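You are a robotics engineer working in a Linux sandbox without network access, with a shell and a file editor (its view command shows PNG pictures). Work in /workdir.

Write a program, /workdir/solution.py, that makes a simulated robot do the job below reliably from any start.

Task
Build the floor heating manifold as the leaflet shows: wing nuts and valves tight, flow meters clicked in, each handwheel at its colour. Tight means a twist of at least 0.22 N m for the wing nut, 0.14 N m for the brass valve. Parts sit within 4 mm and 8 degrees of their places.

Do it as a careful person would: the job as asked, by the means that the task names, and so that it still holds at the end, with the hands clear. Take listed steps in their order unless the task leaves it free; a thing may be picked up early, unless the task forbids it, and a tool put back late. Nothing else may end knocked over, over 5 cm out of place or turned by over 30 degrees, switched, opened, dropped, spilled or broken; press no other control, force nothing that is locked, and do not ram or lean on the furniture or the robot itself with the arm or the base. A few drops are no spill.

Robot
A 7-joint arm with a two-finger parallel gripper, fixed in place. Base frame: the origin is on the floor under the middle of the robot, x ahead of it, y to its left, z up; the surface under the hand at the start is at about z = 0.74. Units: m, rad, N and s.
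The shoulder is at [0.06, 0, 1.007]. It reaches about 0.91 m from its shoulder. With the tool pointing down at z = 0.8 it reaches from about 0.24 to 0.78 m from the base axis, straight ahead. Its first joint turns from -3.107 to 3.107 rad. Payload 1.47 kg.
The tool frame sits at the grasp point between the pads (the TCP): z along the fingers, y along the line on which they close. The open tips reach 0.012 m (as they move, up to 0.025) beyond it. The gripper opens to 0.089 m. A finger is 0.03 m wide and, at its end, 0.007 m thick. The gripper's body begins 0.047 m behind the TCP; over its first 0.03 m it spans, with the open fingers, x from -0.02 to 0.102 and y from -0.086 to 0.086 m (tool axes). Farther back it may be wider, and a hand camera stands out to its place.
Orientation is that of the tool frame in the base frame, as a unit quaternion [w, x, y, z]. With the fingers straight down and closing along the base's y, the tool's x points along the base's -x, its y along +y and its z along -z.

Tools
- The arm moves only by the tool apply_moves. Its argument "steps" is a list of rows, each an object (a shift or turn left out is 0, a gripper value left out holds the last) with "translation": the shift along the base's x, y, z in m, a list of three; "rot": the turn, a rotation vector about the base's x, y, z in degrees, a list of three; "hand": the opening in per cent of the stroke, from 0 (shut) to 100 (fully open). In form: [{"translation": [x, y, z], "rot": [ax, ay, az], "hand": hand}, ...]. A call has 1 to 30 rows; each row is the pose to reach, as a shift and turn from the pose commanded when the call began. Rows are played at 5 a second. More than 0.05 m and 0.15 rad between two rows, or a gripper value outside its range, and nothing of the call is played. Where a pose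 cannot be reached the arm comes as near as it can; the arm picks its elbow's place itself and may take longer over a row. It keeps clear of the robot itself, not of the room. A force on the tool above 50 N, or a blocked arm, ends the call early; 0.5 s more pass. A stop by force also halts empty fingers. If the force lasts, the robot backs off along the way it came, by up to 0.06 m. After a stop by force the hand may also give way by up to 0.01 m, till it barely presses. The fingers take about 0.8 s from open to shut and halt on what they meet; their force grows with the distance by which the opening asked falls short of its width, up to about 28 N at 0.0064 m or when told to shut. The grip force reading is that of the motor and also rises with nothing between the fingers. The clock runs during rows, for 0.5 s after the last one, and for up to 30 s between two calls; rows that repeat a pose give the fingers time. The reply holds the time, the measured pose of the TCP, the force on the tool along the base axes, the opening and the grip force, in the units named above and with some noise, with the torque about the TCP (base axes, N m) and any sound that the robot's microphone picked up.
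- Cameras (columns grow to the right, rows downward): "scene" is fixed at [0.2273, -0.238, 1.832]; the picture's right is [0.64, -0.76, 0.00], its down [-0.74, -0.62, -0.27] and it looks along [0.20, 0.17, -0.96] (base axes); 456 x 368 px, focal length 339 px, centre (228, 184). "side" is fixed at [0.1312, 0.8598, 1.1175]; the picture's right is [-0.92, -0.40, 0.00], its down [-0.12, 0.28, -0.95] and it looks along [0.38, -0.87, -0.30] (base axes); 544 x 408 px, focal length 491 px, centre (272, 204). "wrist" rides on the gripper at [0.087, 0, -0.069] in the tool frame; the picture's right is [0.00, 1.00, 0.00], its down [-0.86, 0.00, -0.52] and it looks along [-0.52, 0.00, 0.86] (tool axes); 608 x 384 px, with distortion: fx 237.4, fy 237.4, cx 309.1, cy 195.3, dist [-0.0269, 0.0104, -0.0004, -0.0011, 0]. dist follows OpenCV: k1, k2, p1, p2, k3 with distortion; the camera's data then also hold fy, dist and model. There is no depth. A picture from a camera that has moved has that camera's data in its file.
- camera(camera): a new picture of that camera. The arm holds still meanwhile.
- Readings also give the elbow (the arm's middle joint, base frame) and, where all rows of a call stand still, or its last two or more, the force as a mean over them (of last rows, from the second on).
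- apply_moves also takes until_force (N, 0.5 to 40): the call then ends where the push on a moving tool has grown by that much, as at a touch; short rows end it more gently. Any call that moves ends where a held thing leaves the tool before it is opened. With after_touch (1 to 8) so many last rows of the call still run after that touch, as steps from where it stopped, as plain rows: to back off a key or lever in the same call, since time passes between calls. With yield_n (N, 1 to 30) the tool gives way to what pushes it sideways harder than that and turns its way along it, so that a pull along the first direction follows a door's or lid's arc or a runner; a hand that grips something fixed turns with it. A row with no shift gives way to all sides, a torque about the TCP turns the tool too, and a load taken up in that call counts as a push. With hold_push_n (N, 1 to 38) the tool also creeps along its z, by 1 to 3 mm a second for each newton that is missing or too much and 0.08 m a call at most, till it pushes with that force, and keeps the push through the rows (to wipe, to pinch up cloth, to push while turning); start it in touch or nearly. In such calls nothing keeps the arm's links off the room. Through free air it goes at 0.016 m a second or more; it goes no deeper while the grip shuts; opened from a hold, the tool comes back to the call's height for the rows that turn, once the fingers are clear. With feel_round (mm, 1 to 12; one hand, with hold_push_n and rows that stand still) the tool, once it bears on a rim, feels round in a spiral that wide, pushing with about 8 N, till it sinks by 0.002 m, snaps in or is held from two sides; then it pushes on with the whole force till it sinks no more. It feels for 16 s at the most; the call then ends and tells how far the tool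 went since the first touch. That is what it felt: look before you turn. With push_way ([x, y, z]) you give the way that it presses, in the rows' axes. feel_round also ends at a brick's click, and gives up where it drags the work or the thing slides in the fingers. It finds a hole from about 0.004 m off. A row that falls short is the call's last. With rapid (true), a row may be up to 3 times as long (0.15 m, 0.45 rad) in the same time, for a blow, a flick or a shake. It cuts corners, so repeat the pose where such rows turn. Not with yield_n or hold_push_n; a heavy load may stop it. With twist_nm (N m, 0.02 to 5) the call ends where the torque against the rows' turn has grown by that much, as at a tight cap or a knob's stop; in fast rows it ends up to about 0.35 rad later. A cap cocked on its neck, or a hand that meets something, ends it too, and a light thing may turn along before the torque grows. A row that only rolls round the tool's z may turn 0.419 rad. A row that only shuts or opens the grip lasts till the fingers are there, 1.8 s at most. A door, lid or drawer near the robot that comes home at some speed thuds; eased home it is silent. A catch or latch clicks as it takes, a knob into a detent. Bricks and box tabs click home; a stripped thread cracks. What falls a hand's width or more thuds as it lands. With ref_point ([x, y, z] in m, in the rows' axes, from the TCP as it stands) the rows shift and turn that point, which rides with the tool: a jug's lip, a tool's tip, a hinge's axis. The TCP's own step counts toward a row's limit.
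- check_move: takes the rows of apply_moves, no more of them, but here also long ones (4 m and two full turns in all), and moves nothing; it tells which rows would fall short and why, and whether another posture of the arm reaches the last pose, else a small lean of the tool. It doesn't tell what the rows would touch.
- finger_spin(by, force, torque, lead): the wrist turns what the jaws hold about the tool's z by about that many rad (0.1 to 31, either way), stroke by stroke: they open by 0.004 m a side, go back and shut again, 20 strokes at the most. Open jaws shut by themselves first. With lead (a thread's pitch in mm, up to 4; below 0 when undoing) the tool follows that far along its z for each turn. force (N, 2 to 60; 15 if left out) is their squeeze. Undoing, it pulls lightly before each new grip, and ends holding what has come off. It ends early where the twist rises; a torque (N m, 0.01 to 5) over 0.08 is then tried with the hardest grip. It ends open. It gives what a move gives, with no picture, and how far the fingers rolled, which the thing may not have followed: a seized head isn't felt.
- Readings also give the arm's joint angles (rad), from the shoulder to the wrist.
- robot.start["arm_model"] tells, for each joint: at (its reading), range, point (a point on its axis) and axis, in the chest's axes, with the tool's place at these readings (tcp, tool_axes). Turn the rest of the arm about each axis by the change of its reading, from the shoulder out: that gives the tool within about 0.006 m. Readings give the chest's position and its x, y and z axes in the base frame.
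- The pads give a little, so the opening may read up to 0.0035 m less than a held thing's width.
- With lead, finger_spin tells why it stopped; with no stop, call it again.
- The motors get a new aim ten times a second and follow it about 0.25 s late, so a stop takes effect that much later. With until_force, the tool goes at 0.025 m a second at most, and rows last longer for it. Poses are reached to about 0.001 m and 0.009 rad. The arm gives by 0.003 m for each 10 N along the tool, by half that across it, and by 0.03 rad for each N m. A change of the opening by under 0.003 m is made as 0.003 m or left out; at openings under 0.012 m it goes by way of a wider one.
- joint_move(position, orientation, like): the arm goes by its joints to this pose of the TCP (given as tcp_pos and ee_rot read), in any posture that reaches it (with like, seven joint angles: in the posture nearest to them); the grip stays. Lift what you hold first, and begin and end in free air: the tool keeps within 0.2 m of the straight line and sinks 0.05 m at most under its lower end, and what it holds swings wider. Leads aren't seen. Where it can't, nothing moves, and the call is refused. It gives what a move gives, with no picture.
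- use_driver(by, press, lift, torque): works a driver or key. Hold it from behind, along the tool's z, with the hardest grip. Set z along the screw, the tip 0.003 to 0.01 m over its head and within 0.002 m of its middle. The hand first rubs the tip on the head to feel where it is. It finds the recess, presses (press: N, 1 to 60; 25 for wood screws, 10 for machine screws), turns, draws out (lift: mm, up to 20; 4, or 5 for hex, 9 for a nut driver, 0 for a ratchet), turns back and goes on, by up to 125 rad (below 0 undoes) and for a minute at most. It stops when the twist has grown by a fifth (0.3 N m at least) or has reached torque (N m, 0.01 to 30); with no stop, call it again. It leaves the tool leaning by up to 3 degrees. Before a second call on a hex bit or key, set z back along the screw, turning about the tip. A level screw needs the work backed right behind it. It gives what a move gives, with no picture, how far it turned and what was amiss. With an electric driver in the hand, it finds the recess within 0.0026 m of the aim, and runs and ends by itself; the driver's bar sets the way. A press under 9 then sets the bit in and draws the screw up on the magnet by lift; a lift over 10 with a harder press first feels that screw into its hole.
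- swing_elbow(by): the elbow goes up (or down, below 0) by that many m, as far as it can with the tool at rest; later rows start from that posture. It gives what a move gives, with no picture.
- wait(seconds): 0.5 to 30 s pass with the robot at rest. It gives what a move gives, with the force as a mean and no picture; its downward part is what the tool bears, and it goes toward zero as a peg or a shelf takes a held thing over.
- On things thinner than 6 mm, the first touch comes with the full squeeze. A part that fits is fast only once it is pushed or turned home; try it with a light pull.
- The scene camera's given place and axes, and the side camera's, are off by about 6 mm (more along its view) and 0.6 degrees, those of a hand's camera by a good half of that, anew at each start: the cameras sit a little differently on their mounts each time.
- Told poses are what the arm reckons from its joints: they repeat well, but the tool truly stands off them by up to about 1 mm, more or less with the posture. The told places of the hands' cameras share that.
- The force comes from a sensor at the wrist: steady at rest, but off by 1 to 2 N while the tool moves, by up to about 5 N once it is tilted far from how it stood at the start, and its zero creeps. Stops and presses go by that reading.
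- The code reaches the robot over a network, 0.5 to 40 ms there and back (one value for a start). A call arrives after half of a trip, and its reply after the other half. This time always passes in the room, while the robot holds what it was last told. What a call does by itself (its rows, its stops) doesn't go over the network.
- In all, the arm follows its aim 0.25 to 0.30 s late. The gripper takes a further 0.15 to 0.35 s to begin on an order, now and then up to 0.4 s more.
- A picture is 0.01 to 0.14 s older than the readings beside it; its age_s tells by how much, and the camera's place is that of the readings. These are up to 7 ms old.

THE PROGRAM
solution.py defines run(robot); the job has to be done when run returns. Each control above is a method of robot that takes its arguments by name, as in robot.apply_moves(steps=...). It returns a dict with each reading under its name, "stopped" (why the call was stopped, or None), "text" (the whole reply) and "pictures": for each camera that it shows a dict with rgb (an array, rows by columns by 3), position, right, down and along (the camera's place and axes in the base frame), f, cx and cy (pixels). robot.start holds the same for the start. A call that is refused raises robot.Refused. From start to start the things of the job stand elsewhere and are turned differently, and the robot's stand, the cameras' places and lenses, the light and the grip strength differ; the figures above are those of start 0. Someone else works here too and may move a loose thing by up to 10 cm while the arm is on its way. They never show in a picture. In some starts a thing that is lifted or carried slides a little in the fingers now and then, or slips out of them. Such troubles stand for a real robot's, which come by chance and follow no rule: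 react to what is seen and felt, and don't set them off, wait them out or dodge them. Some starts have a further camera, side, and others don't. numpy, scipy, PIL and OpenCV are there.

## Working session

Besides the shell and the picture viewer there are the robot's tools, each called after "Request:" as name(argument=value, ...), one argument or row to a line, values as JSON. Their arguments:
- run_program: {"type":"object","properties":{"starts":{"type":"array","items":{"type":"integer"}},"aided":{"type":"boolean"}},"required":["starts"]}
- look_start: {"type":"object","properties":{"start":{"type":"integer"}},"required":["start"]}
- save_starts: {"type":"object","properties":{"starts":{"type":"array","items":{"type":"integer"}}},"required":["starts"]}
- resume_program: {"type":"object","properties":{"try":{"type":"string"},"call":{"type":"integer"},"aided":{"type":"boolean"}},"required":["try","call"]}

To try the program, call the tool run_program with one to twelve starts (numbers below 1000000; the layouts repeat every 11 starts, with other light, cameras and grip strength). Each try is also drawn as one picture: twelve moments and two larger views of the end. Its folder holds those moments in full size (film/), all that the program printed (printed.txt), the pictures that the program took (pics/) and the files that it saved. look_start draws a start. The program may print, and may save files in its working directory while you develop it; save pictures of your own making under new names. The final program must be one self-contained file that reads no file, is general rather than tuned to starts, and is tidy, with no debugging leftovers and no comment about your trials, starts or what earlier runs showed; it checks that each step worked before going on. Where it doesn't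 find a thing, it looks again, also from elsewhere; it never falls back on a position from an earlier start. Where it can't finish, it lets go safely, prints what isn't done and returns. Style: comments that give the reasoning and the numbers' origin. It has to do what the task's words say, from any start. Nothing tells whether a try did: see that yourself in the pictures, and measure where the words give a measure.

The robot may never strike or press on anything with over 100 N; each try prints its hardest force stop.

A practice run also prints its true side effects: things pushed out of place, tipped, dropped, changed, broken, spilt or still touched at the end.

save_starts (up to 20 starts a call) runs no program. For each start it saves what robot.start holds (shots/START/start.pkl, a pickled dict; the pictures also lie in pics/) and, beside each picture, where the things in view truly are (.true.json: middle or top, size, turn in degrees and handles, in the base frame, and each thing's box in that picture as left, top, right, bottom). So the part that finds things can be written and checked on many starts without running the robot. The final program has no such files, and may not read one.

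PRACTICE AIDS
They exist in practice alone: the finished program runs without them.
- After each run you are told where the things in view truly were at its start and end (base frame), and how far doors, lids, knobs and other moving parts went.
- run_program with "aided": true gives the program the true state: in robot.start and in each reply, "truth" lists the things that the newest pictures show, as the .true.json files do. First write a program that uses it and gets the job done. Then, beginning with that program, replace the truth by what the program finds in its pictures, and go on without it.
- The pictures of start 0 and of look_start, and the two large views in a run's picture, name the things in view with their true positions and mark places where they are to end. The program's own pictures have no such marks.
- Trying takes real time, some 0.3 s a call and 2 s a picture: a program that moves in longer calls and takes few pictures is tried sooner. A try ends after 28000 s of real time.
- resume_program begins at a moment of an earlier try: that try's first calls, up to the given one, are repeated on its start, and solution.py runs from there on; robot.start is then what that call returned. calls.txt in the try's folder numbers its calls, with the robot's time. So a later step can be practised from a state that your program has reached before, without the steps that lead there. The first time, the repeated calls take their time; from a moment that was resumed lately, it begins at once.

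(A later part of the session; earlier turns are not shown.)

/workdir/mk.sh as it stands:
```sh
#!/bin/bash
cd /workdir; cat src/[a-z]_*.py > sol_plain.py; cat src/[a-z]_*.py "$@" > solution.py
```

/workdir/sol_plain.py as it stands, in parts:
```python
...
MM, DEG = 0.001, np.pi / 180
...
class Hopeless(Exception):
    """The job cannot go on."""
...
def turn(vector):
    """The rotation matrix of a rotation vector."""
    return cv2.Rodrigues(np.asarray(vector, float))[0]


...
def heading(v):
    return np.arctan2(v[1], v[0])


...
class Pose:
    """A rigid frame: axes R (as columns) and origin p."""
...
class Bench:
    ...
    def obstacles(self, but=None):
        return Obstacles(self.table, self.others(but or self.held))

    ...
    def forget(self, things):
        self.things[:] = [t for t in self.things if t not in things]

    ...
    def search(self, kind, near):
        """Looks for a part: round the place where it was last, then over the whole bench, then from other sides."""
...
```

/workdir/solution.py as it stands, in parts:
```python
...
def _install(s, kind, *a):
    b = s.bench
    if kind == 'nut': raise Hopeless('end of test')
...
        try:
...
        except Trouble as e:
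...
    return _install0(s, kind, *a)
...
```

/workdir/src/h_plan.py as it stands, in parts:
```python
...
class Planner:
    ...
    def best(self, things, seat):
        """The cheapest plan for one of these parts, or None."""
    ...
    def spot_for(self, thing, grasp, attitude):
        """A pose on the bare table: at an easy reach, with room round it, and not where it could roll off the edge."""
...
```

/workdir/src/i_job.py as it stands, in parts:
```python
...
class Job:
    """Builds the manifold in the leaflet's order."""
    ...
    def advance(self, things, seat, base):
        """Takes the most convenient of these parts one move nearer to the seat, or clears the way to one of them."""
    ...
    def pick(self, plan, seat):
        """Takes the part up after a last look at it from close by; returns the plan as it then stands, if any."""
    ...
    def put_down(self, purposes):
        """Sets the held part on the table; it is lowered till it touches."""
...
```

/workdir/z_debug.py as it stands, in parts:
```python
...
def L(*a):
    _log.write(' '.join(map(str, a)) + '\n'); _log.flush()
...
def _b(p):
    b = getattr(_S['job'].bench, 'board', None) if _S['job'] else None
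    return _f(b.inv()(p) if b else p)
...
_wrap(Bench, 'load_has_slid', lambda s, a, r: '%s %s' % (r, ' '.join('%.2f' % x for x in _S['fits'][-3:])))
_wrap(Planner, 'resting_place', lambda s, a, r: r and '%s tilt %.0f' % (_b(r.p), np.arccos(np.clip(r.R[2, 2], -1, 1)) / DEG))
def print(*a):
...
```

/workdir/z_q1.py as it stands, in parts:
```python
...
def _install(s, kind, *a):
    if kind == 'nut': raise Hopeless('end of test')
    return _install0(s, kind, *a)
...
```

```bash
cd /workdir && cat > z_stage.py <<'EOF'
_install0 = Job.install; _st = []
def _install(s, kind, *a):
    b = s.bench
    if kind == 'nut': raise Hopeless('end of test')
    if kind == 'strap' and not _st:
        _st.append(1); seat = b.board @ Pose(p=(0.125, 0, 0.068)); one, two = [t for t in b.things if t.kind == 'strap']
        try:
            s.pick(s.planner.best([one], seat), seat); R = turn(Y * 52 * DEG); s.planner.obstacles = b.obstacles()
            goal = s.planner.spot_for(one, b.grasp, Pose(R, -Z * (one.shape.corners @ R[2]).min()))
            s.planner.resting_place = lambda p: goal; L('INJECT strap', ('edge', 0.0), _b(goal.p)); s.put_down([]); del s.planner.resting_place
            b.forget([one]); b.search('strap', goal.p)
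            R = turn(Z * heading(two.pose.R[:, 0])) @ turn(Y * np.pi); two.pose = Pose(R, np.r_[two.pose.p[:2], b.table + 5 * MM])
            L('INJECT strap', ('back', 0.0), _b(two.pose.p)); s.advance([two], seat, None)
        except Trouble as e:
            L('TROUBLE staging: %s' % e); s.in_doubt = True; s.planner.__dict__.pop('resting_place', None)
    return _install0(s, kind, *a)
Job.install = _install
EOF
./mk.sh z_debug.py z_stage.py; python3 -c "import solution"; rm -f log.txt
```

```text
(no output)
```

Request:
run_program(
  starts=[132,136,137],
  aided=true,
)

```text
start 132: the program ran to its end; ended at 497 s after 222 calls; force stops 0; side effects: none; picture: runs/027_start132/film.png
truly, at the start (base frame, m): blue return bar middle [0.506, 0.29, 0.762], turned 3.0 degrees; red supply bar middle [0.475, 0.394, 0.762], turned -7.0 degrees; clamp strap middle [0.284, 0.1, 0.747], turned -15.0 degrees; clamp strap middle [0.265, -0.299, 0.747], turned -165.0 degrees; yellow handwheel middle [0.432, -0.374, 0.751], turned -159.0 degrees; green handwheel middle [0.344, -0.171, 0.751], turned -70.0 degrees; orange handwheel middle [0.364, -0.453, 0.751], turned -133.0 degrees; purple handwheel middle [0.418, -0.239, 0.751], turned 17.0 degrees; wing nut middle [0.331, -0.078, 0.748], turned -165.0 degrees; wing nut middle [0.347, -0.299, 0.748], turned -7.0 degrees; brass valve middle [0.462, -0.194, 0.751], turned 147.0 degrees; flow meter middle [0.641, -0.147, 0.752], turned -41.0 degrees; brass valve middle [0.5, -0.257, 0.768], turned -90.0 degrees; flow meter middle [0.56, -0.257, 0.777], turned -90.0 degrees; brass valve middle [0.5, -0.311, 0.768], turned -90.0 degrees; flow meter middle [0.74, -0.225, 0.752], turned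 -7.0 degrees
truly, at the end (base frame, m): blue return bar middle [0.419, 0.049, 0.794], turned -90.0 degrees; red supply bar middle [0.522, 0.049, 0.794], turned -90.0 degrees; clamp strap middle [0.476, 0.166, 0.807], turned -90.0 degrees; clamp strap middle [0.476, -0.084, 0.807], turned 90.0 degrees; yellow handwheel middle [0.432, -0.374, 0.751], turned -159.0 degrees; green handwheel middle [0.344, -0.171, 0.751], turned -70.0 degrees; orange handwheel middle [0.364, -0.453, 0.751], turned -133.0 degrees; purple handwheel middle [0.418, -0.239, 0.751], turned 17.0 degrees; wing nut middle [0.331, -0.078, 0.748], turned -165.0 degrees; wing nut middle [0.347, -0.299, 0.748], turned -7.0 degrees; brass valve middle [0.462, -0.194, 0.751], turned 147.0 degrees; flow meter middle [0.641, -0.147, 0.752], turned -41.0 degrees; brass valve middle [0.5, -0.257, 0.768], turned -90.0 degrees; flow meter middle [0.56, -0.257, 0.777], turned -90.0 degrees; brass valve middle [0.5, -0.311, 0.768], turned -90.0 degrees; flow meter middle [0.74, -0.225, 0.752], turned -7.0 degrees
Giving up: end of test.
Not built in: 1 x yellow wheel, 1 x green wheel, 1 x orange wheel, 1 x purple wheel, 4 x meter, 4 x valve, 2 x nut.
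end t=497 calls 220 cpu 223

start 136: the program ran to its end; ended at 311 s after 146 calls; force stops 0; side effects: none; picture: runs/027_start136/film.png
truly, at the start (base frame, m): blue return bar middle [0.261, 0.505, 0.762], turned 38.0 degrees; red supply bar middle [0.185, 0.618, 0.762], turned -125.0 degrees; clamp strap middle [0.186, 0.295, 0.747], turned 53.0 degrees; clamp strap middle [0.321, 0.159, 0.747], turned -118.0 degrees; yellow handwheel middle [0.55, 0.024, 0.751], turned -50.0 degrees; green handwheel middle [0.493, 0.14, 0.751], turned 89.0 degrees; orange handwheel middle [0.58, -0.072, 0.751], turned 15.0 degrees; purple handwheel middle [0.532, 0.078, 0.751], turned -47.0 degrees; wing nut middle [0.485, 0.036, 0.748], turned 59.0 degrees; wing nut middle [0.529, -0.035, 0.748], turned 76.0 degrees; brass valve middle [0.573, 0.154, 0.751], turned 47.0 degrees; flow meter middle [0.619, 0.361, 0.752], turned 153.0 degrees; brass valve middle [0.636, 0.09, 0.751], turned -154.0 degrees; flow meter middle [0.681, 0.182, 0.777], turned -45.0 degrees; brass valve middle [0.664, 0.048, 0.751], turned 2.0 degrees; flow meter middle [0.719, 0.144, 0.777], turned -45.0 degrees
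truly, at the end (base frame, m): blue return bar middle [0.367, 0.295, 0.794], turned -45.0 degrees; red supply bar middle [0.442, 0.368, 0.794], turned -45.0 degrees; clamp strap middle [0.325, 0.418, 0.807], turned -45.0 degrees; clamp strap middle [0.502, 0.241, 0.807], turned -45.0 degrees; yellow handwheel middle [0.55, 0.024, 0.751], turned -50.0 degrees; green handwheel middle [0.493, 0.14, 0.751], turned 89.0 degrees; orange handwheel middle [0.58, -0.072, 0.751], turned 15.0 degrees; purple handwheel middle [0.532, 0.078, 0.751], turned -47.0 degrees; wing nut middle [0.485, 0.036, 0.748], turned 59.0 degrees; wing nut middle [0.529, -0.035, 0.748], turned 76.0 degrees; brass valve middle [0.573, 0.154, 0.751], turned 47.0 degrees; flow meter middle [0.619, 0.361, 0.752], turned 153.0 degrees; brass valve middle [0.636, 0.09, 0.751], turned -154.0 degrees; flow meter middle [0.681, 0.182, 0.777], turned -45.0 degrees; brass valve middle [0.664, 0.048, 0.751], turned 2.0 degrees; flow meter middle [0.719, 0.144, 0.777], turned -45.0 degrees
Giving up: end of test.
Not built in: 1 x yellow wheel, 1 x green wheel, 1 x orange wheel, 1 x purple wheel, 4 x meter, 4 x valve, 2 x nut.
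end t=311 calls 146 cpu 140

start 137: the program ran to its end; ended at 1653 s after 1068 calls; force stops 0; side effects: hm strap2 is still touched; picture: runs/027_start137/film.png
truly, at the start (base frame, m): blue return bar middle [0.285, 0.652, 0.762], turned 44.0 degrees; red supply bar middle [0.275, 0.801, 0.762], turned -126.0 degrees; clamp strap middle [0.221, 0.485, 0.747], turned -42.0 degrees; clamp strap middle [0.436, 0.224, 0.747], turned 39.0 degrees; yellow handwheel middle [0.586, 0.118, 0.751], turned -39.0 degrees; green handwheel middle [0.572, 0.191, 0.751], turned 149.0 degrees; orange handwheel middle [0.66, -0.01, 0.751], turned 15.0 degrees; purple handwheel middle [0.627, 0.16, 0.751], turned -150.0 degrees; wing nut middle [0.538, 0.138, 0.748], turned 34.0 degrees; wing nut middle [0.536, 0.049, 0.748], turned 88.0 degrees; brass valve middle [0.606, 0.237, 0.751], turned 44.0 degrees; flow meter middle [0.667, 0.364, 0.752], turned -175.0 degrees; brass valve middle [0.674, 0.245, 0.768], turned -45.0 degrees; flow meter middle [0.716, 0.288, 0.777], turned -45.0 degrees; brass valve middle [0.698, 0.137, 0.751], turned 51.0 degrees; flow meter middle [0.754, 0.25, 0.777], turned -45.0 degrees
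truly, at the end (base frame, m): blue return bar middle [0.403, 0.401, 0.794], turned -45.0 degrees; red supply bar middle [0.478, 0.473, 0.794], turned -45.0 degrees; clamp strap middle [0.362, 0.523, 0.816], turned -45.0 degrees; clamp strap middle [0.233, 0.674, 0.765], turned -104.0 degrees; yellow handwheel middle [0.586, 0.118, 0.751], turned -39.0 degrees; green handwheel middle [0.572, 0.191, 0.751], turned 149.0 degrees; orange handwheel middle [0.66, -0.01, 0.751], turned 15.0 degrees; purple handwheel middle [0.627, 0.16, 0.751], turned -150.0 degrees; wing nut middle [0.538, 0.138, 0.748], turned 34.0 degrees; wing nut middle [0.536, 0.049, 0.748], turned 88.0 degrees; brass valve middle [0.606, 0.237, 0.751], turned 44.0 degrees; flow meter middle [0.667, 0.364, 0.752], turned -175.0 degrees; brass valve middle [0.674, 0.245, 0.768], turned -45.0 degrees; flow meter middle [0.716, 0.288, 0.777], turned -45.0 degrees; brass valve middle [0.698, 0.137, 0.751], turned 51.0 degrees; flow meter middle [0.754, 0.25, 0.777], turned -45.0 degrees
Giving up: a strap could not be built in.
The hand is not clear: the spot is not free.
Not built in: 2 x strap, 1 x yellow wheel, 1 x green wheel, 1 x orange wheel, 1 x purple wheel, 4 x meter, 4 x valve, 2 x nut.
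end t=1653 calls 1068 cpu 346
```

```bash
cd /workdir && ls && wc -l src/*.py && cat mk.sh && cat ls.py && cat z_stage.py && ls -d tries/* 2>/dev/null | tail -5
```

```text
base.py
cal.pkl
cal0.py
cal1.py
dbg.py
dr.py
ed.py
geo.py
lg.py
ls.py
mk.sh
mont.py
pics
plan.py
rect.py
rs.py
runs
rv.py
rv2.py
shots
sol_plain.py
solution.py
src
src_bak_024
start0
t0.py
t1.py
t10.py
t11.py
t12.out
t12.py
t13.py
t14.py
t15.py
t16.py
t2.py
t3.py
t4.py
t5.py
t6.py
t7.py
t8.py
t9.py
t_collect.py
v
x1.py
x10.py
x11.py
x12.py
x13.py
x14.py
x15.py
x16.py
x17.py
x18.py
x19.py
x2.py
x20.py
x3.py
x4.py
x5.py
x6.py
x7.py
x8.py
x9.py
z_debug.py
z_drop.py
z_flip.py
z_q1.py
z_stage.py
  131 src/a_core.py
  150 src/b_view.py
  178 src/c_shapes.py
  151 src/d_match.py
  179 src/e_find.py
   95 src/f_arm.py
  274 src/g_bench.py
  243 src/h_plan.py
  325 src/i_job.py
 1726 total
#!/bin/bash
cd /workdir; cat src/[a-z]_*.py > sol_plain.py; cat src/[a-z]_*.py "$@" > solution.py
import sys,glob,re
# ls.py RUNPREFIX [from to | regex] : summary, the calls in a range, or a grep (at most 45 lines)
out=[]
def clean(l): return re.sub(r'<install|<build|<run|look<_look<|<fasten|; [a-z]* wheel[^;]*|; rack[^;]*|until_|\'|stops so far: \d+(, the hardest at \d+ N)?( / )?|; looking again','',l).replace('  ',' ').strip()[:150]
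for run in sorted(glob.glob(f'runs/{sys.argv[1]}*')):
    L=open(run+'/log.txt').read().split('\n'); n=0
    if len(sys.argv)>2 and sys.argv[2].isdigit():
        a,b=int(sys.argv[2]),int(sys.argv[3])
        for l in L:
            m=re.match(r'\s+#(\d+)',l); n=int(m.group(1)) if m else n
            if a<=n<=b and (len(sys.argv)>4 or 'STOP' in l or 'swing<travel' not in l and 'reach<travel' not in l): out.append(clean(l))
    elif len(sys.argv)>2:
        for l in L:
            m=re.match(r'\s+#(\d+)',l); n=int(m.group(1)) if m else n
            if re.search(sys.argv[2],l): out.append(run[14:]+': '+('' if m else '%d '%n)+clean(l))
    else:
        o=[];tries=0;picks=0;last=None
        for l in L:
            m=re.match(r'\s+#(\d+)',l); n=int(m.group(1)) if m else n
            if re.search(r'(press<lower|press<click|press<engage|start_thread<fasten|start_thread<engage).*until_force.: 2\}',l): tries+=1
            if l.startswith('confirm'): picks+=1
            if l.startswith('install DONE'): o.append('%s%d/%d'%(l.split()[2][0] if 'wheel' not in l and 'bar' not in l else 'w' if 'wheel' in l else 'b',picks,tries)); tries=picks=0; last=None
            if 'TROUBLE' in l or 'Error' in l:
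                t=clean(l).replace('TROUBLE ','')[:60]; o.append('<#%d %s>'%(n,t) if t!=last else '<%d>'%n); last=t
        out.append(run[5:]+' '+' '.join(o)[:900])
print('\n'.join(out[:45])+('\n... %d more'%(len(out)-45) if len(out)>45 else ''))
_install0 = Job.install; _st = []
def _install(s, kind, *a):
    b = s.bench
    if kind == 'nut': raise Hopeless('end of test')
    if kind == 'strap' and not _st:
        _st.append(1); seat = b.board @ Pose(p=(0.125, 0, 0.068)); one, two = [t for t in b.things if t.kind == 'strap']
        try:
            s.pick(s.planner.best([one], seat), seat); R = turn(Y * 52 * DEG); s.planner.obstacles = b.obstacles()
            goal = s.planner.spot_for(one, b.grasp, Pose(R, -Z * (one.shape.corners @ R[2]).min()))
            s.planner.resting_place = lambda p: goal; L('INJECT strap', ('edge', 0.0), _b(goal.p)); s.put_down([]); del s.planner.resting_place
            b.forget([one]); b.search('strap', goal.p)
            R = turn(Z * heading(two.pose.R[:, 0])) @ turn(Y * np.pi); two.pose = Pose(R, np.r_[two.pose.p[:2], b.table + 5 * MM])
            L('INJECT strap', ('back', 0.0), _b(two.pose.p)); s.advance([two], seat, None)
        except Trouble as e:
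            L('TROUBLE staging: %s' % e); s.in_doubt = True; s.planner.__dict__.pop('resting_place', None)
    return _install0(s, kind, *a)
Job.install = _install
```

```bash
cd /workdir && cat src/i_job.py
```

```text
# ---------------------------------------------------------------- the job

# Heights in mm: of each part's origin over the table once it is built in, and how far above that it first touches.
SEATED = {"bar": 51, "strap": 68, "nut": 74, "meter": 70.5, "valve": 70, "wheel": 96}
ENTRY = {"bar": 12, "strap": 14, "nut": 8, "meter": 6.5, "valve": 7, "wheel": 12}
PITCH = {"nut": 1.25, "valve": 1.5}
TIGHT = {"nut": 0.22, "valve": 0.14}
FIRM = 36  # N: push fits take up to 35, and the robot stops at 50
# Where a part is tried next if it does not go in: rings 1.3 mm apart, about the play of the ports and holes.
OFFSETS = [0 * Z] + [turn(Z * (a + 15 * r) * DEG) @ X * 1.3 * r * MM for r in (1, 2) for a in range(0, 360, 60)]


class Job:
    """Builds the manifold in the leaflet's order."""

    def __init__(self, robot):
        self.arm = Arm(robot)
        self.bench = Bench(self.arm)
        self.planner = Planner(self.bench)
        self.taken_from = None  # the held part's pose before it was lifted
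        self.in_doubt = False  # something went wrong, and the bench has not been looked at since

    def build(self):
        bench = self.bench
        bench.take_stock()
        red, blue = [self.install(kind, bench.board @ Pose(p=Y * y * MM))
                     for kind, y in (("red bar", BAR_ROW), ("blue bar", -BAR_ROW))]
        for kind, x in product(("strap", "nut"), STUDS):
            self.install(kind, bench.board @ Pose(p=X * x * MM))
        for kind, bar in ("meter", red), ("valve", blue):
            self.measure(bar)
            parts = [self.install(kind, bar.pose @ Pose(p=X * x * MM), bar) for x in STATIONS]
        for colour, valve in zip(bench.colours, parts):
            self.install(f"{colour} wheel", valve.pose, valve)

    def install(self, kind, place, base=None):
        """Brings a part of this kind to its seat over the place. Whatever goes wrong, it looks again and retries.

        The base is the part that it goes into or onto."""
        bench = self.bench
        seat = Pose(place.R, np.r_[place.p[:2], bench.table + SEATED[family(kind)] * MM])
        patience = 20
        while patience > 0:
            things = []
            try:
                if self.in_doubt:
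                    self.let_go()
                    bench.search(kind, self.arm.pose.p)
                    self.in_doubt = False
                things = [t for t in bench.things if t.kind == kind and t.loose]
                self.advance(things, seat, base)
            except (Trouble, self.arm.robot.Refused) as trouble:
                print(f"{kind}: {trouble}; looking again")
                self.in_doubt = True
            for thing in things:
                if not thing.loose:
                    return thing
            patience -= 1 if things else 5  # searching the whole bench in vain is not worth many repeats
        raise Hopeless(f"a {kind} could not be built in")

    def advance(self, things, seat, base):
        """Takes the most convenient of these parts one move nearer to the seat, or clears the way to one of them."""
        bench, planner = self.bench, self.planner
        plan = planner.best(things, seat)
        sweep = None if plan else planner.shove(things)
        if sweep:
            return self.shove(*sweep)
        plan = plan or planner.best(bench.neighbours(things), seat)
        if plan is None:
            bench.forget(things)  # they may have been mismeasured
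            raise Trouble("none is in reach")
        plan = self.pick(plan, seat)
        if plan and plan.purpose == "build" and plan.thing in things:
            self.fasten(seat, base)
        if bench.held:
            self.put_down(["lay"] if plan.purpose == "lay" else ["stand", "lay"])
            if plan.thing.is_long and plan.purpose == "lay":  # it rolls on into its next rest
                bench.forget([plan.thing])
                bench.search(plan.thing.kind, plan.thing.middle)

    # ------------------------------------------------------------ fetching

    def shove(self, thing, start, shift):
        """Sweeps a part out of its corner with the shut fingers, and looks where it has come to rest."""
        arm, bench = self.arm, self.bench
        bench.failures.append((thing.middle, start.R))
        arm.fingers(0)
        bench.travel(start.back(HOVER))
        arm.reach(start, 0.7 * MM, pace=5 * MM, until_force=6)
        arm.step(shift, pace=5 * MM, until_force=15)
        arm.step(-0.1 * shift)
        arm.reach(arm.pose.back(HOVER))
        bench.forget([thing])
        bench.search(thing.kind, thing.middle + shift)

    def pick(self, plan, seat):
        """Takes the part up after a last look at it from close by; returns the plan as it then stands, if any."""
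        arm, bench, thing = self.arm, self.bench, plan.thing
        tool = thing.pose @ plan.grasp.tool
        bench.failures.append((thing.middle, tool.R))  # struck out again once the part is in the air
        arm.fingers(plan.grasp.opening)
        bench.travel(tool.back(HOVER))
        if not bench.confirm(thing):
            bench.forget([thing])
            raise Trouble("it is not where it was")
        bench.failures.pop()
        plan = self.planner.best([thing], seat)
        if plan is None:
            return None
        tool, grasp, self.taken_from = thing.pose @ plan.grasp.tool, plan.grasp, thing.pose
        bench.failures.append((thing.middle, tool.R))
        if abs(arm.opening - grasp.opening) > 2 * MM:
            arm.fingers(grasp.opening)
        if norm(turn_vector(tool.R @ arm.pose.R.T)) > 0.3:
            bench.travel(tool.back(HOVER))
        arm.reach(tool.back(30 * MM), 1.2 * MM)
        arm.reach(tool, 0.8 * MM, pace=5 * MM, until_force=6)
        arm.fingers(0)
        # The pads centre the part between them; what the hand is off in the other two directions stays.
        off = tool.inv()(arm.pose.p) * [1, 0, 1]
        bench.held, bench.grasp = thing, grasp._replace(tool=grasp.tool @ Pose(p=off))
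        if not self.holds() or bench.grasp_is_off() or arm.step(Z * 25 * MM, pace=8 * MM) or not self.holds():
            if arm.opening > 2 * MM:
                arm.step(Z * (tool.p[2] - arm.pose.p[2]), pace=2 * MM, until_force=3)
                self.release(grasp.opening)
            bench.forget([thing])
            raise Trouble("it is not in the fingers as it should be")
        bench.failures.pop()
        return plan

    def holds(self):
        """The opening reads up to 3.5 mm less than the width, and a hexagon may turn from its corners to its flats."""
        return -5 * MM < self.arm.opening - self.bench.grasp.width < 4 * MM

    def put_down(self, purposes):
        """Sets the held part on the table; it is lowered till it touches."""
        arm, bench, thing = self.arm, self.bench, self.bench.held
        bench.load_has_slid()
        for _ in range(3):
            goal = self.planner.resting_place(purposes) or self.taken_from
            bench.travel((goal @ bench.grasp.tool).shifted(Z * 28 * MM))
            if arm.opening < 2 * MM:
                raise Trouble("it has slipped out")
            if not bench.load_has_slid():
                break
        touched = arm.step(-Z * 40 * MM, pace=2 * MM, until_force=3)
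        # A part slides by up to 6 mm in the fingers; a touch much earlier than that is on something else.
        # A strap that comes down on its end turns in the pads without a push worth the name.
        early = self.holds() and (arm.pose @ bench.grasp.tool.inv()).p[2] > goal.p[2] + 14 * MM
        if early if touched else not thing.is_long:
            bench.failures.append((goal.p, arm.pose.R))
            raise Trouble("the spot is not free")
        # What leans a little settles on its foot.
        thing.pose = arm.pose @ bench.grasp.tool.inv()
        R = turn(Z * heading(goal.R[:, 0])) if thing.upright else goal.R
        drop = (thing.shape.corners @ R[2]).min() - (thing.shape.corners @ goal.R[2]).min()
        self.release(bench.grasp.opening, Pose(R, np.r_[thing.pose.p[:2], goal.p[2] - drop]))

    def release(self, opening, pose=None):
        """Opens the fingers and draws them back along their length. The pose is the one that the part then takes."""
        arm, bench = self.arm, self.bench
        bench.held.pose, bench.held = pose or arm.pose @ bench.grasp.tool.inv(), None
        arm.fingers(opening)
        arm.reach(arm.pose.back(45 * MM).shifted(Z * 5 * MM), pace=12 * MM)

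    def let_go(self):
        """Frees the hand after something went wrong; what it still holds is put down, or left where it sticks."""
        arm, bench = self.arm, self.bench
        if bench.held and arm.opening < 2 * MM:
            bench.forget([bench.held])
            bench.held = None
        arm.raise_elbow()
        if not bench.held:
            arm.step(-arm.pose.R[:, 2] * 30 * MM, pace=10 * MM)
        elif arm.step(Z * 25 * MM, pace=3 * MM, until_force=10):
            self.release(bench.grasp.opening)
        else:
            self.put_down(["stand", "lay"])

    # ------------------------------------------------------------ fastening

    def measure(self, bar):
        """The ports' places follow from the bar's, which has some play in its saddles."""
        views = [view for x in (-0.05, 0.05) for view in
                 self.bench.gaze(bar.pose((x, 0, 0)), [(0, -25, 0.2), (70 * np.sign(x), -10, 0.2)])]
        for size in 1, 0.3:
            fit(bar, views, self.bench.others(bar), size * on_table(2 * MM, 0.01))

    def fasten(self, seat, base):
        """Builds the held part in; if it does not go, it is still in the hand afterwards.

        It may have slid down in the fingers on the way, so its height is felt rather than reckoned."""
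        arm, bench, thing = self.arm, self.bench, self.bench.held
        kind, self.planner.obstacles = family(thing.kind), bench.obstacles()
        goal = self.planner.seat_for(thing, bench.grasp, seat)
        if goal is None:
            return
        tool, above = goal @ bench.grasp.tool, Z * (ENTRY[kind] + 9) * MM
        bench.travel(tool.shifted(above + Z * 12 * MM))
        if base:
            arm.reach(tool.shifted(above), MM)
            tool = tool.shifted(bench.drift(base, bench.look()))
        for offset in OFFSETS:
            if not self.holds():
                raise Trouble("it is not in the fingers as it should be")
            arm.reach(tool.shifted(offset + above), 0.6 * MM)
            if self.engage(kind, tool.p[2]):
                return self.finish(thing, kind, goal, tool)
            arm.step(Z * ((tool.p + above)[2] - arm.pose.p[2]), pace=3 * MM)
        arm.step(Z * 20 * MM, pace=5 * MM)

    def finish(self, thing, kind, goal, tool):
        """Makes the engaged part fast and lets go of it. It stays loose until it is known to sit right."""
        arm, bench = self.arm, self.bench
        if kind in PITCH:
            self.tighten(kind, tool)
        thing.loose = kind in ("bar", "strap", "wheel")
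        yaw = heading((arm.pose @ bench.grasp.tool.inv()).R[:, 0])
        self.release(bench.grasp.width + 12 * MM, Pose(turn(Z * yaw), goal.p))
        if kind == "wheel":
            self.press_home(thing)
        elif thing.loose:
            if not bench.confirm(thing):
                raise Trouble("it is not to be seen in its place")
            # The task allows 4 mm and 8 degrees; the picture is good to 1 mm and 1 degree.
            thing.loose = norm(thing.pose.p - goal.p) > 3 * MM or norm(turn_vector(thing.pose.R @ goal.R.T)) > 5 * DEG

    def press(self, force, height):
        """Pushes down with this force on what should stop the hand at this height; then takes the load off.

        The arm gives way by 0.55 mm for each newton. At 7 mm a second the stop comes some 4 N late."""
        arm = self.arm
        arm.step(Z * (height - 2 * MM - arm.pose.p[2]), pace=1.4 * MM, until_force=2)
        aim = height - (4 + 0.6 * force) * MM
        stopped, text = arm.step(Z * (aim - arm.pose.p[2]), pace=1.4 * MM, until_force=force), arm.text
        if not stopped:
            arm.step(Z * (arm.pose.p[2] - aim))
        return text

    def engage(self, kind, height):
        """Tries the held part on its seat, where the hand would stand at this height. Tells whether it went in."""
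        if kind in PITCH:
            return self.start_thread()
        if kind == "meter":
            return "snap" in self.press(FIRM, height)
        # The 9 N are a bar's weight and a light push; a wheel is pushed as hard as the pads can be trusted to hold.
        self.press(18 if kind == "wheel" else 9, height)
        return self.arm.pose.p[2] < height + (ENTRY[kind] - 3.5) * MM

    def press_home(self, wheel):
        """A wheel can slip in the pads before it is home, so the shut fingertips press on it and feel its height."""
        arm = self.arm
        arm.fingers(0)
        top = Pose(arm.pose.R, wheel.pose(Z * 22 * MM)).back(fingertip(0))
        arm.reach(top.back(14 * MM), MM)
        self.press(FIRM, top.p[2])
        wheel.loose = abs(arm.pose.p[2] - top.p[2]) > 2.5 * MM
        arm.reach(top.back(30 * MM))
        if wheel.loose:
            raise Trouble("it does not sit on its valve")

    def start_thread(self):
        """Turns the part under a light push; a thread that has caught then holds against a pull."""
        arm = self.arm
        arm.step(-Z * 17 * MM, pace=MM, until_force=2)
        arm.step(spin=-Z * (2.6 - arm.joints[6]), hold_push_n=4)
        arm.step(Z * 4.5 * MM, pace=1.5 * MM)
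        if arm.force[2] < -2.5:
            arm.step(-Z * 2.7 * MM)
            return True
        arm.step(Z * 4 * MM)
        arm.step(spin=Z * (arm.joints[6] + 2.1))
        return False

    def tighten(self, kind, tool):
        """Half turns, after which both the wings and the hexagon lie in the pads as before.

        Once the twist rises, it goes on in small steps to twice what is asked, as the reading includes friction."""
        arm = self.arm
        for _ in range(20):
            arm.fingers(0.052 if kind == "nut" else 0.036)
            too_high = arm.pose.p[2] - tool.p[2] - (ENTRY[kind] - 1) * MM  # the part had slid down in the fingers
            if too_high > MM:
                arm.step(-Z * too_high, pace=2 * MM, until_force=5)
            arm.step(spin=Z * np.pi)
            arm.fingers(0)
            if arm.opening < self.bench.grasp.width - 5 * MM:
                raise Trouble("it has come off the thread")
            if arm.step(-Z * PITCH[kind] * MM / 2, -Z * np.pi, twist_nm=TIGHT[kind]):
                for _ in range(24):
                    if arm.joints[6] > 2.9:
                        break
                    arm.step(spin=-Z * 2 * DEG)
                    if arm.torque[2] > 2 * TIGHT[kind]:
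                        return
        raise Hopeless(f"a {kind} does not get tight")

    # ------------------------------------------------------------ ending

    def stand_clear(self):
        """Puts down what the hand may still hold, and lifts the hand well away from everything."""
        arm, bench = self.arm, self.bench
        try:
            if bench.held:
                self.let_go()
            arm.reach(bench.raised(arm.pose, 0.25)[0] or arm.pose)
        except (Trouble, self.arm.robot.Refused) as trouble:
            print(f"The hand is not clear: {trouble}.")

    def undone(self):
        done = [thing.kind for thing in self.bench.things if not thing.loose]
        return [f"{count - done.count(kind)} x {kind}" for kind, count in PARTS.items()
                if kind != "rack" and done.count(kind) < count]


def run(robot):
    job = Job(robot)
    try:
        job.build()
    except (Trouble, Hopeless, robot.Refused) as trouble:
        print(f"Giving up: {trouble}.")
    job.stand_clear()
    print(f"Not built in: {', '.join(job.undone())}." if job.undone() else "The manifold is complete.")
```

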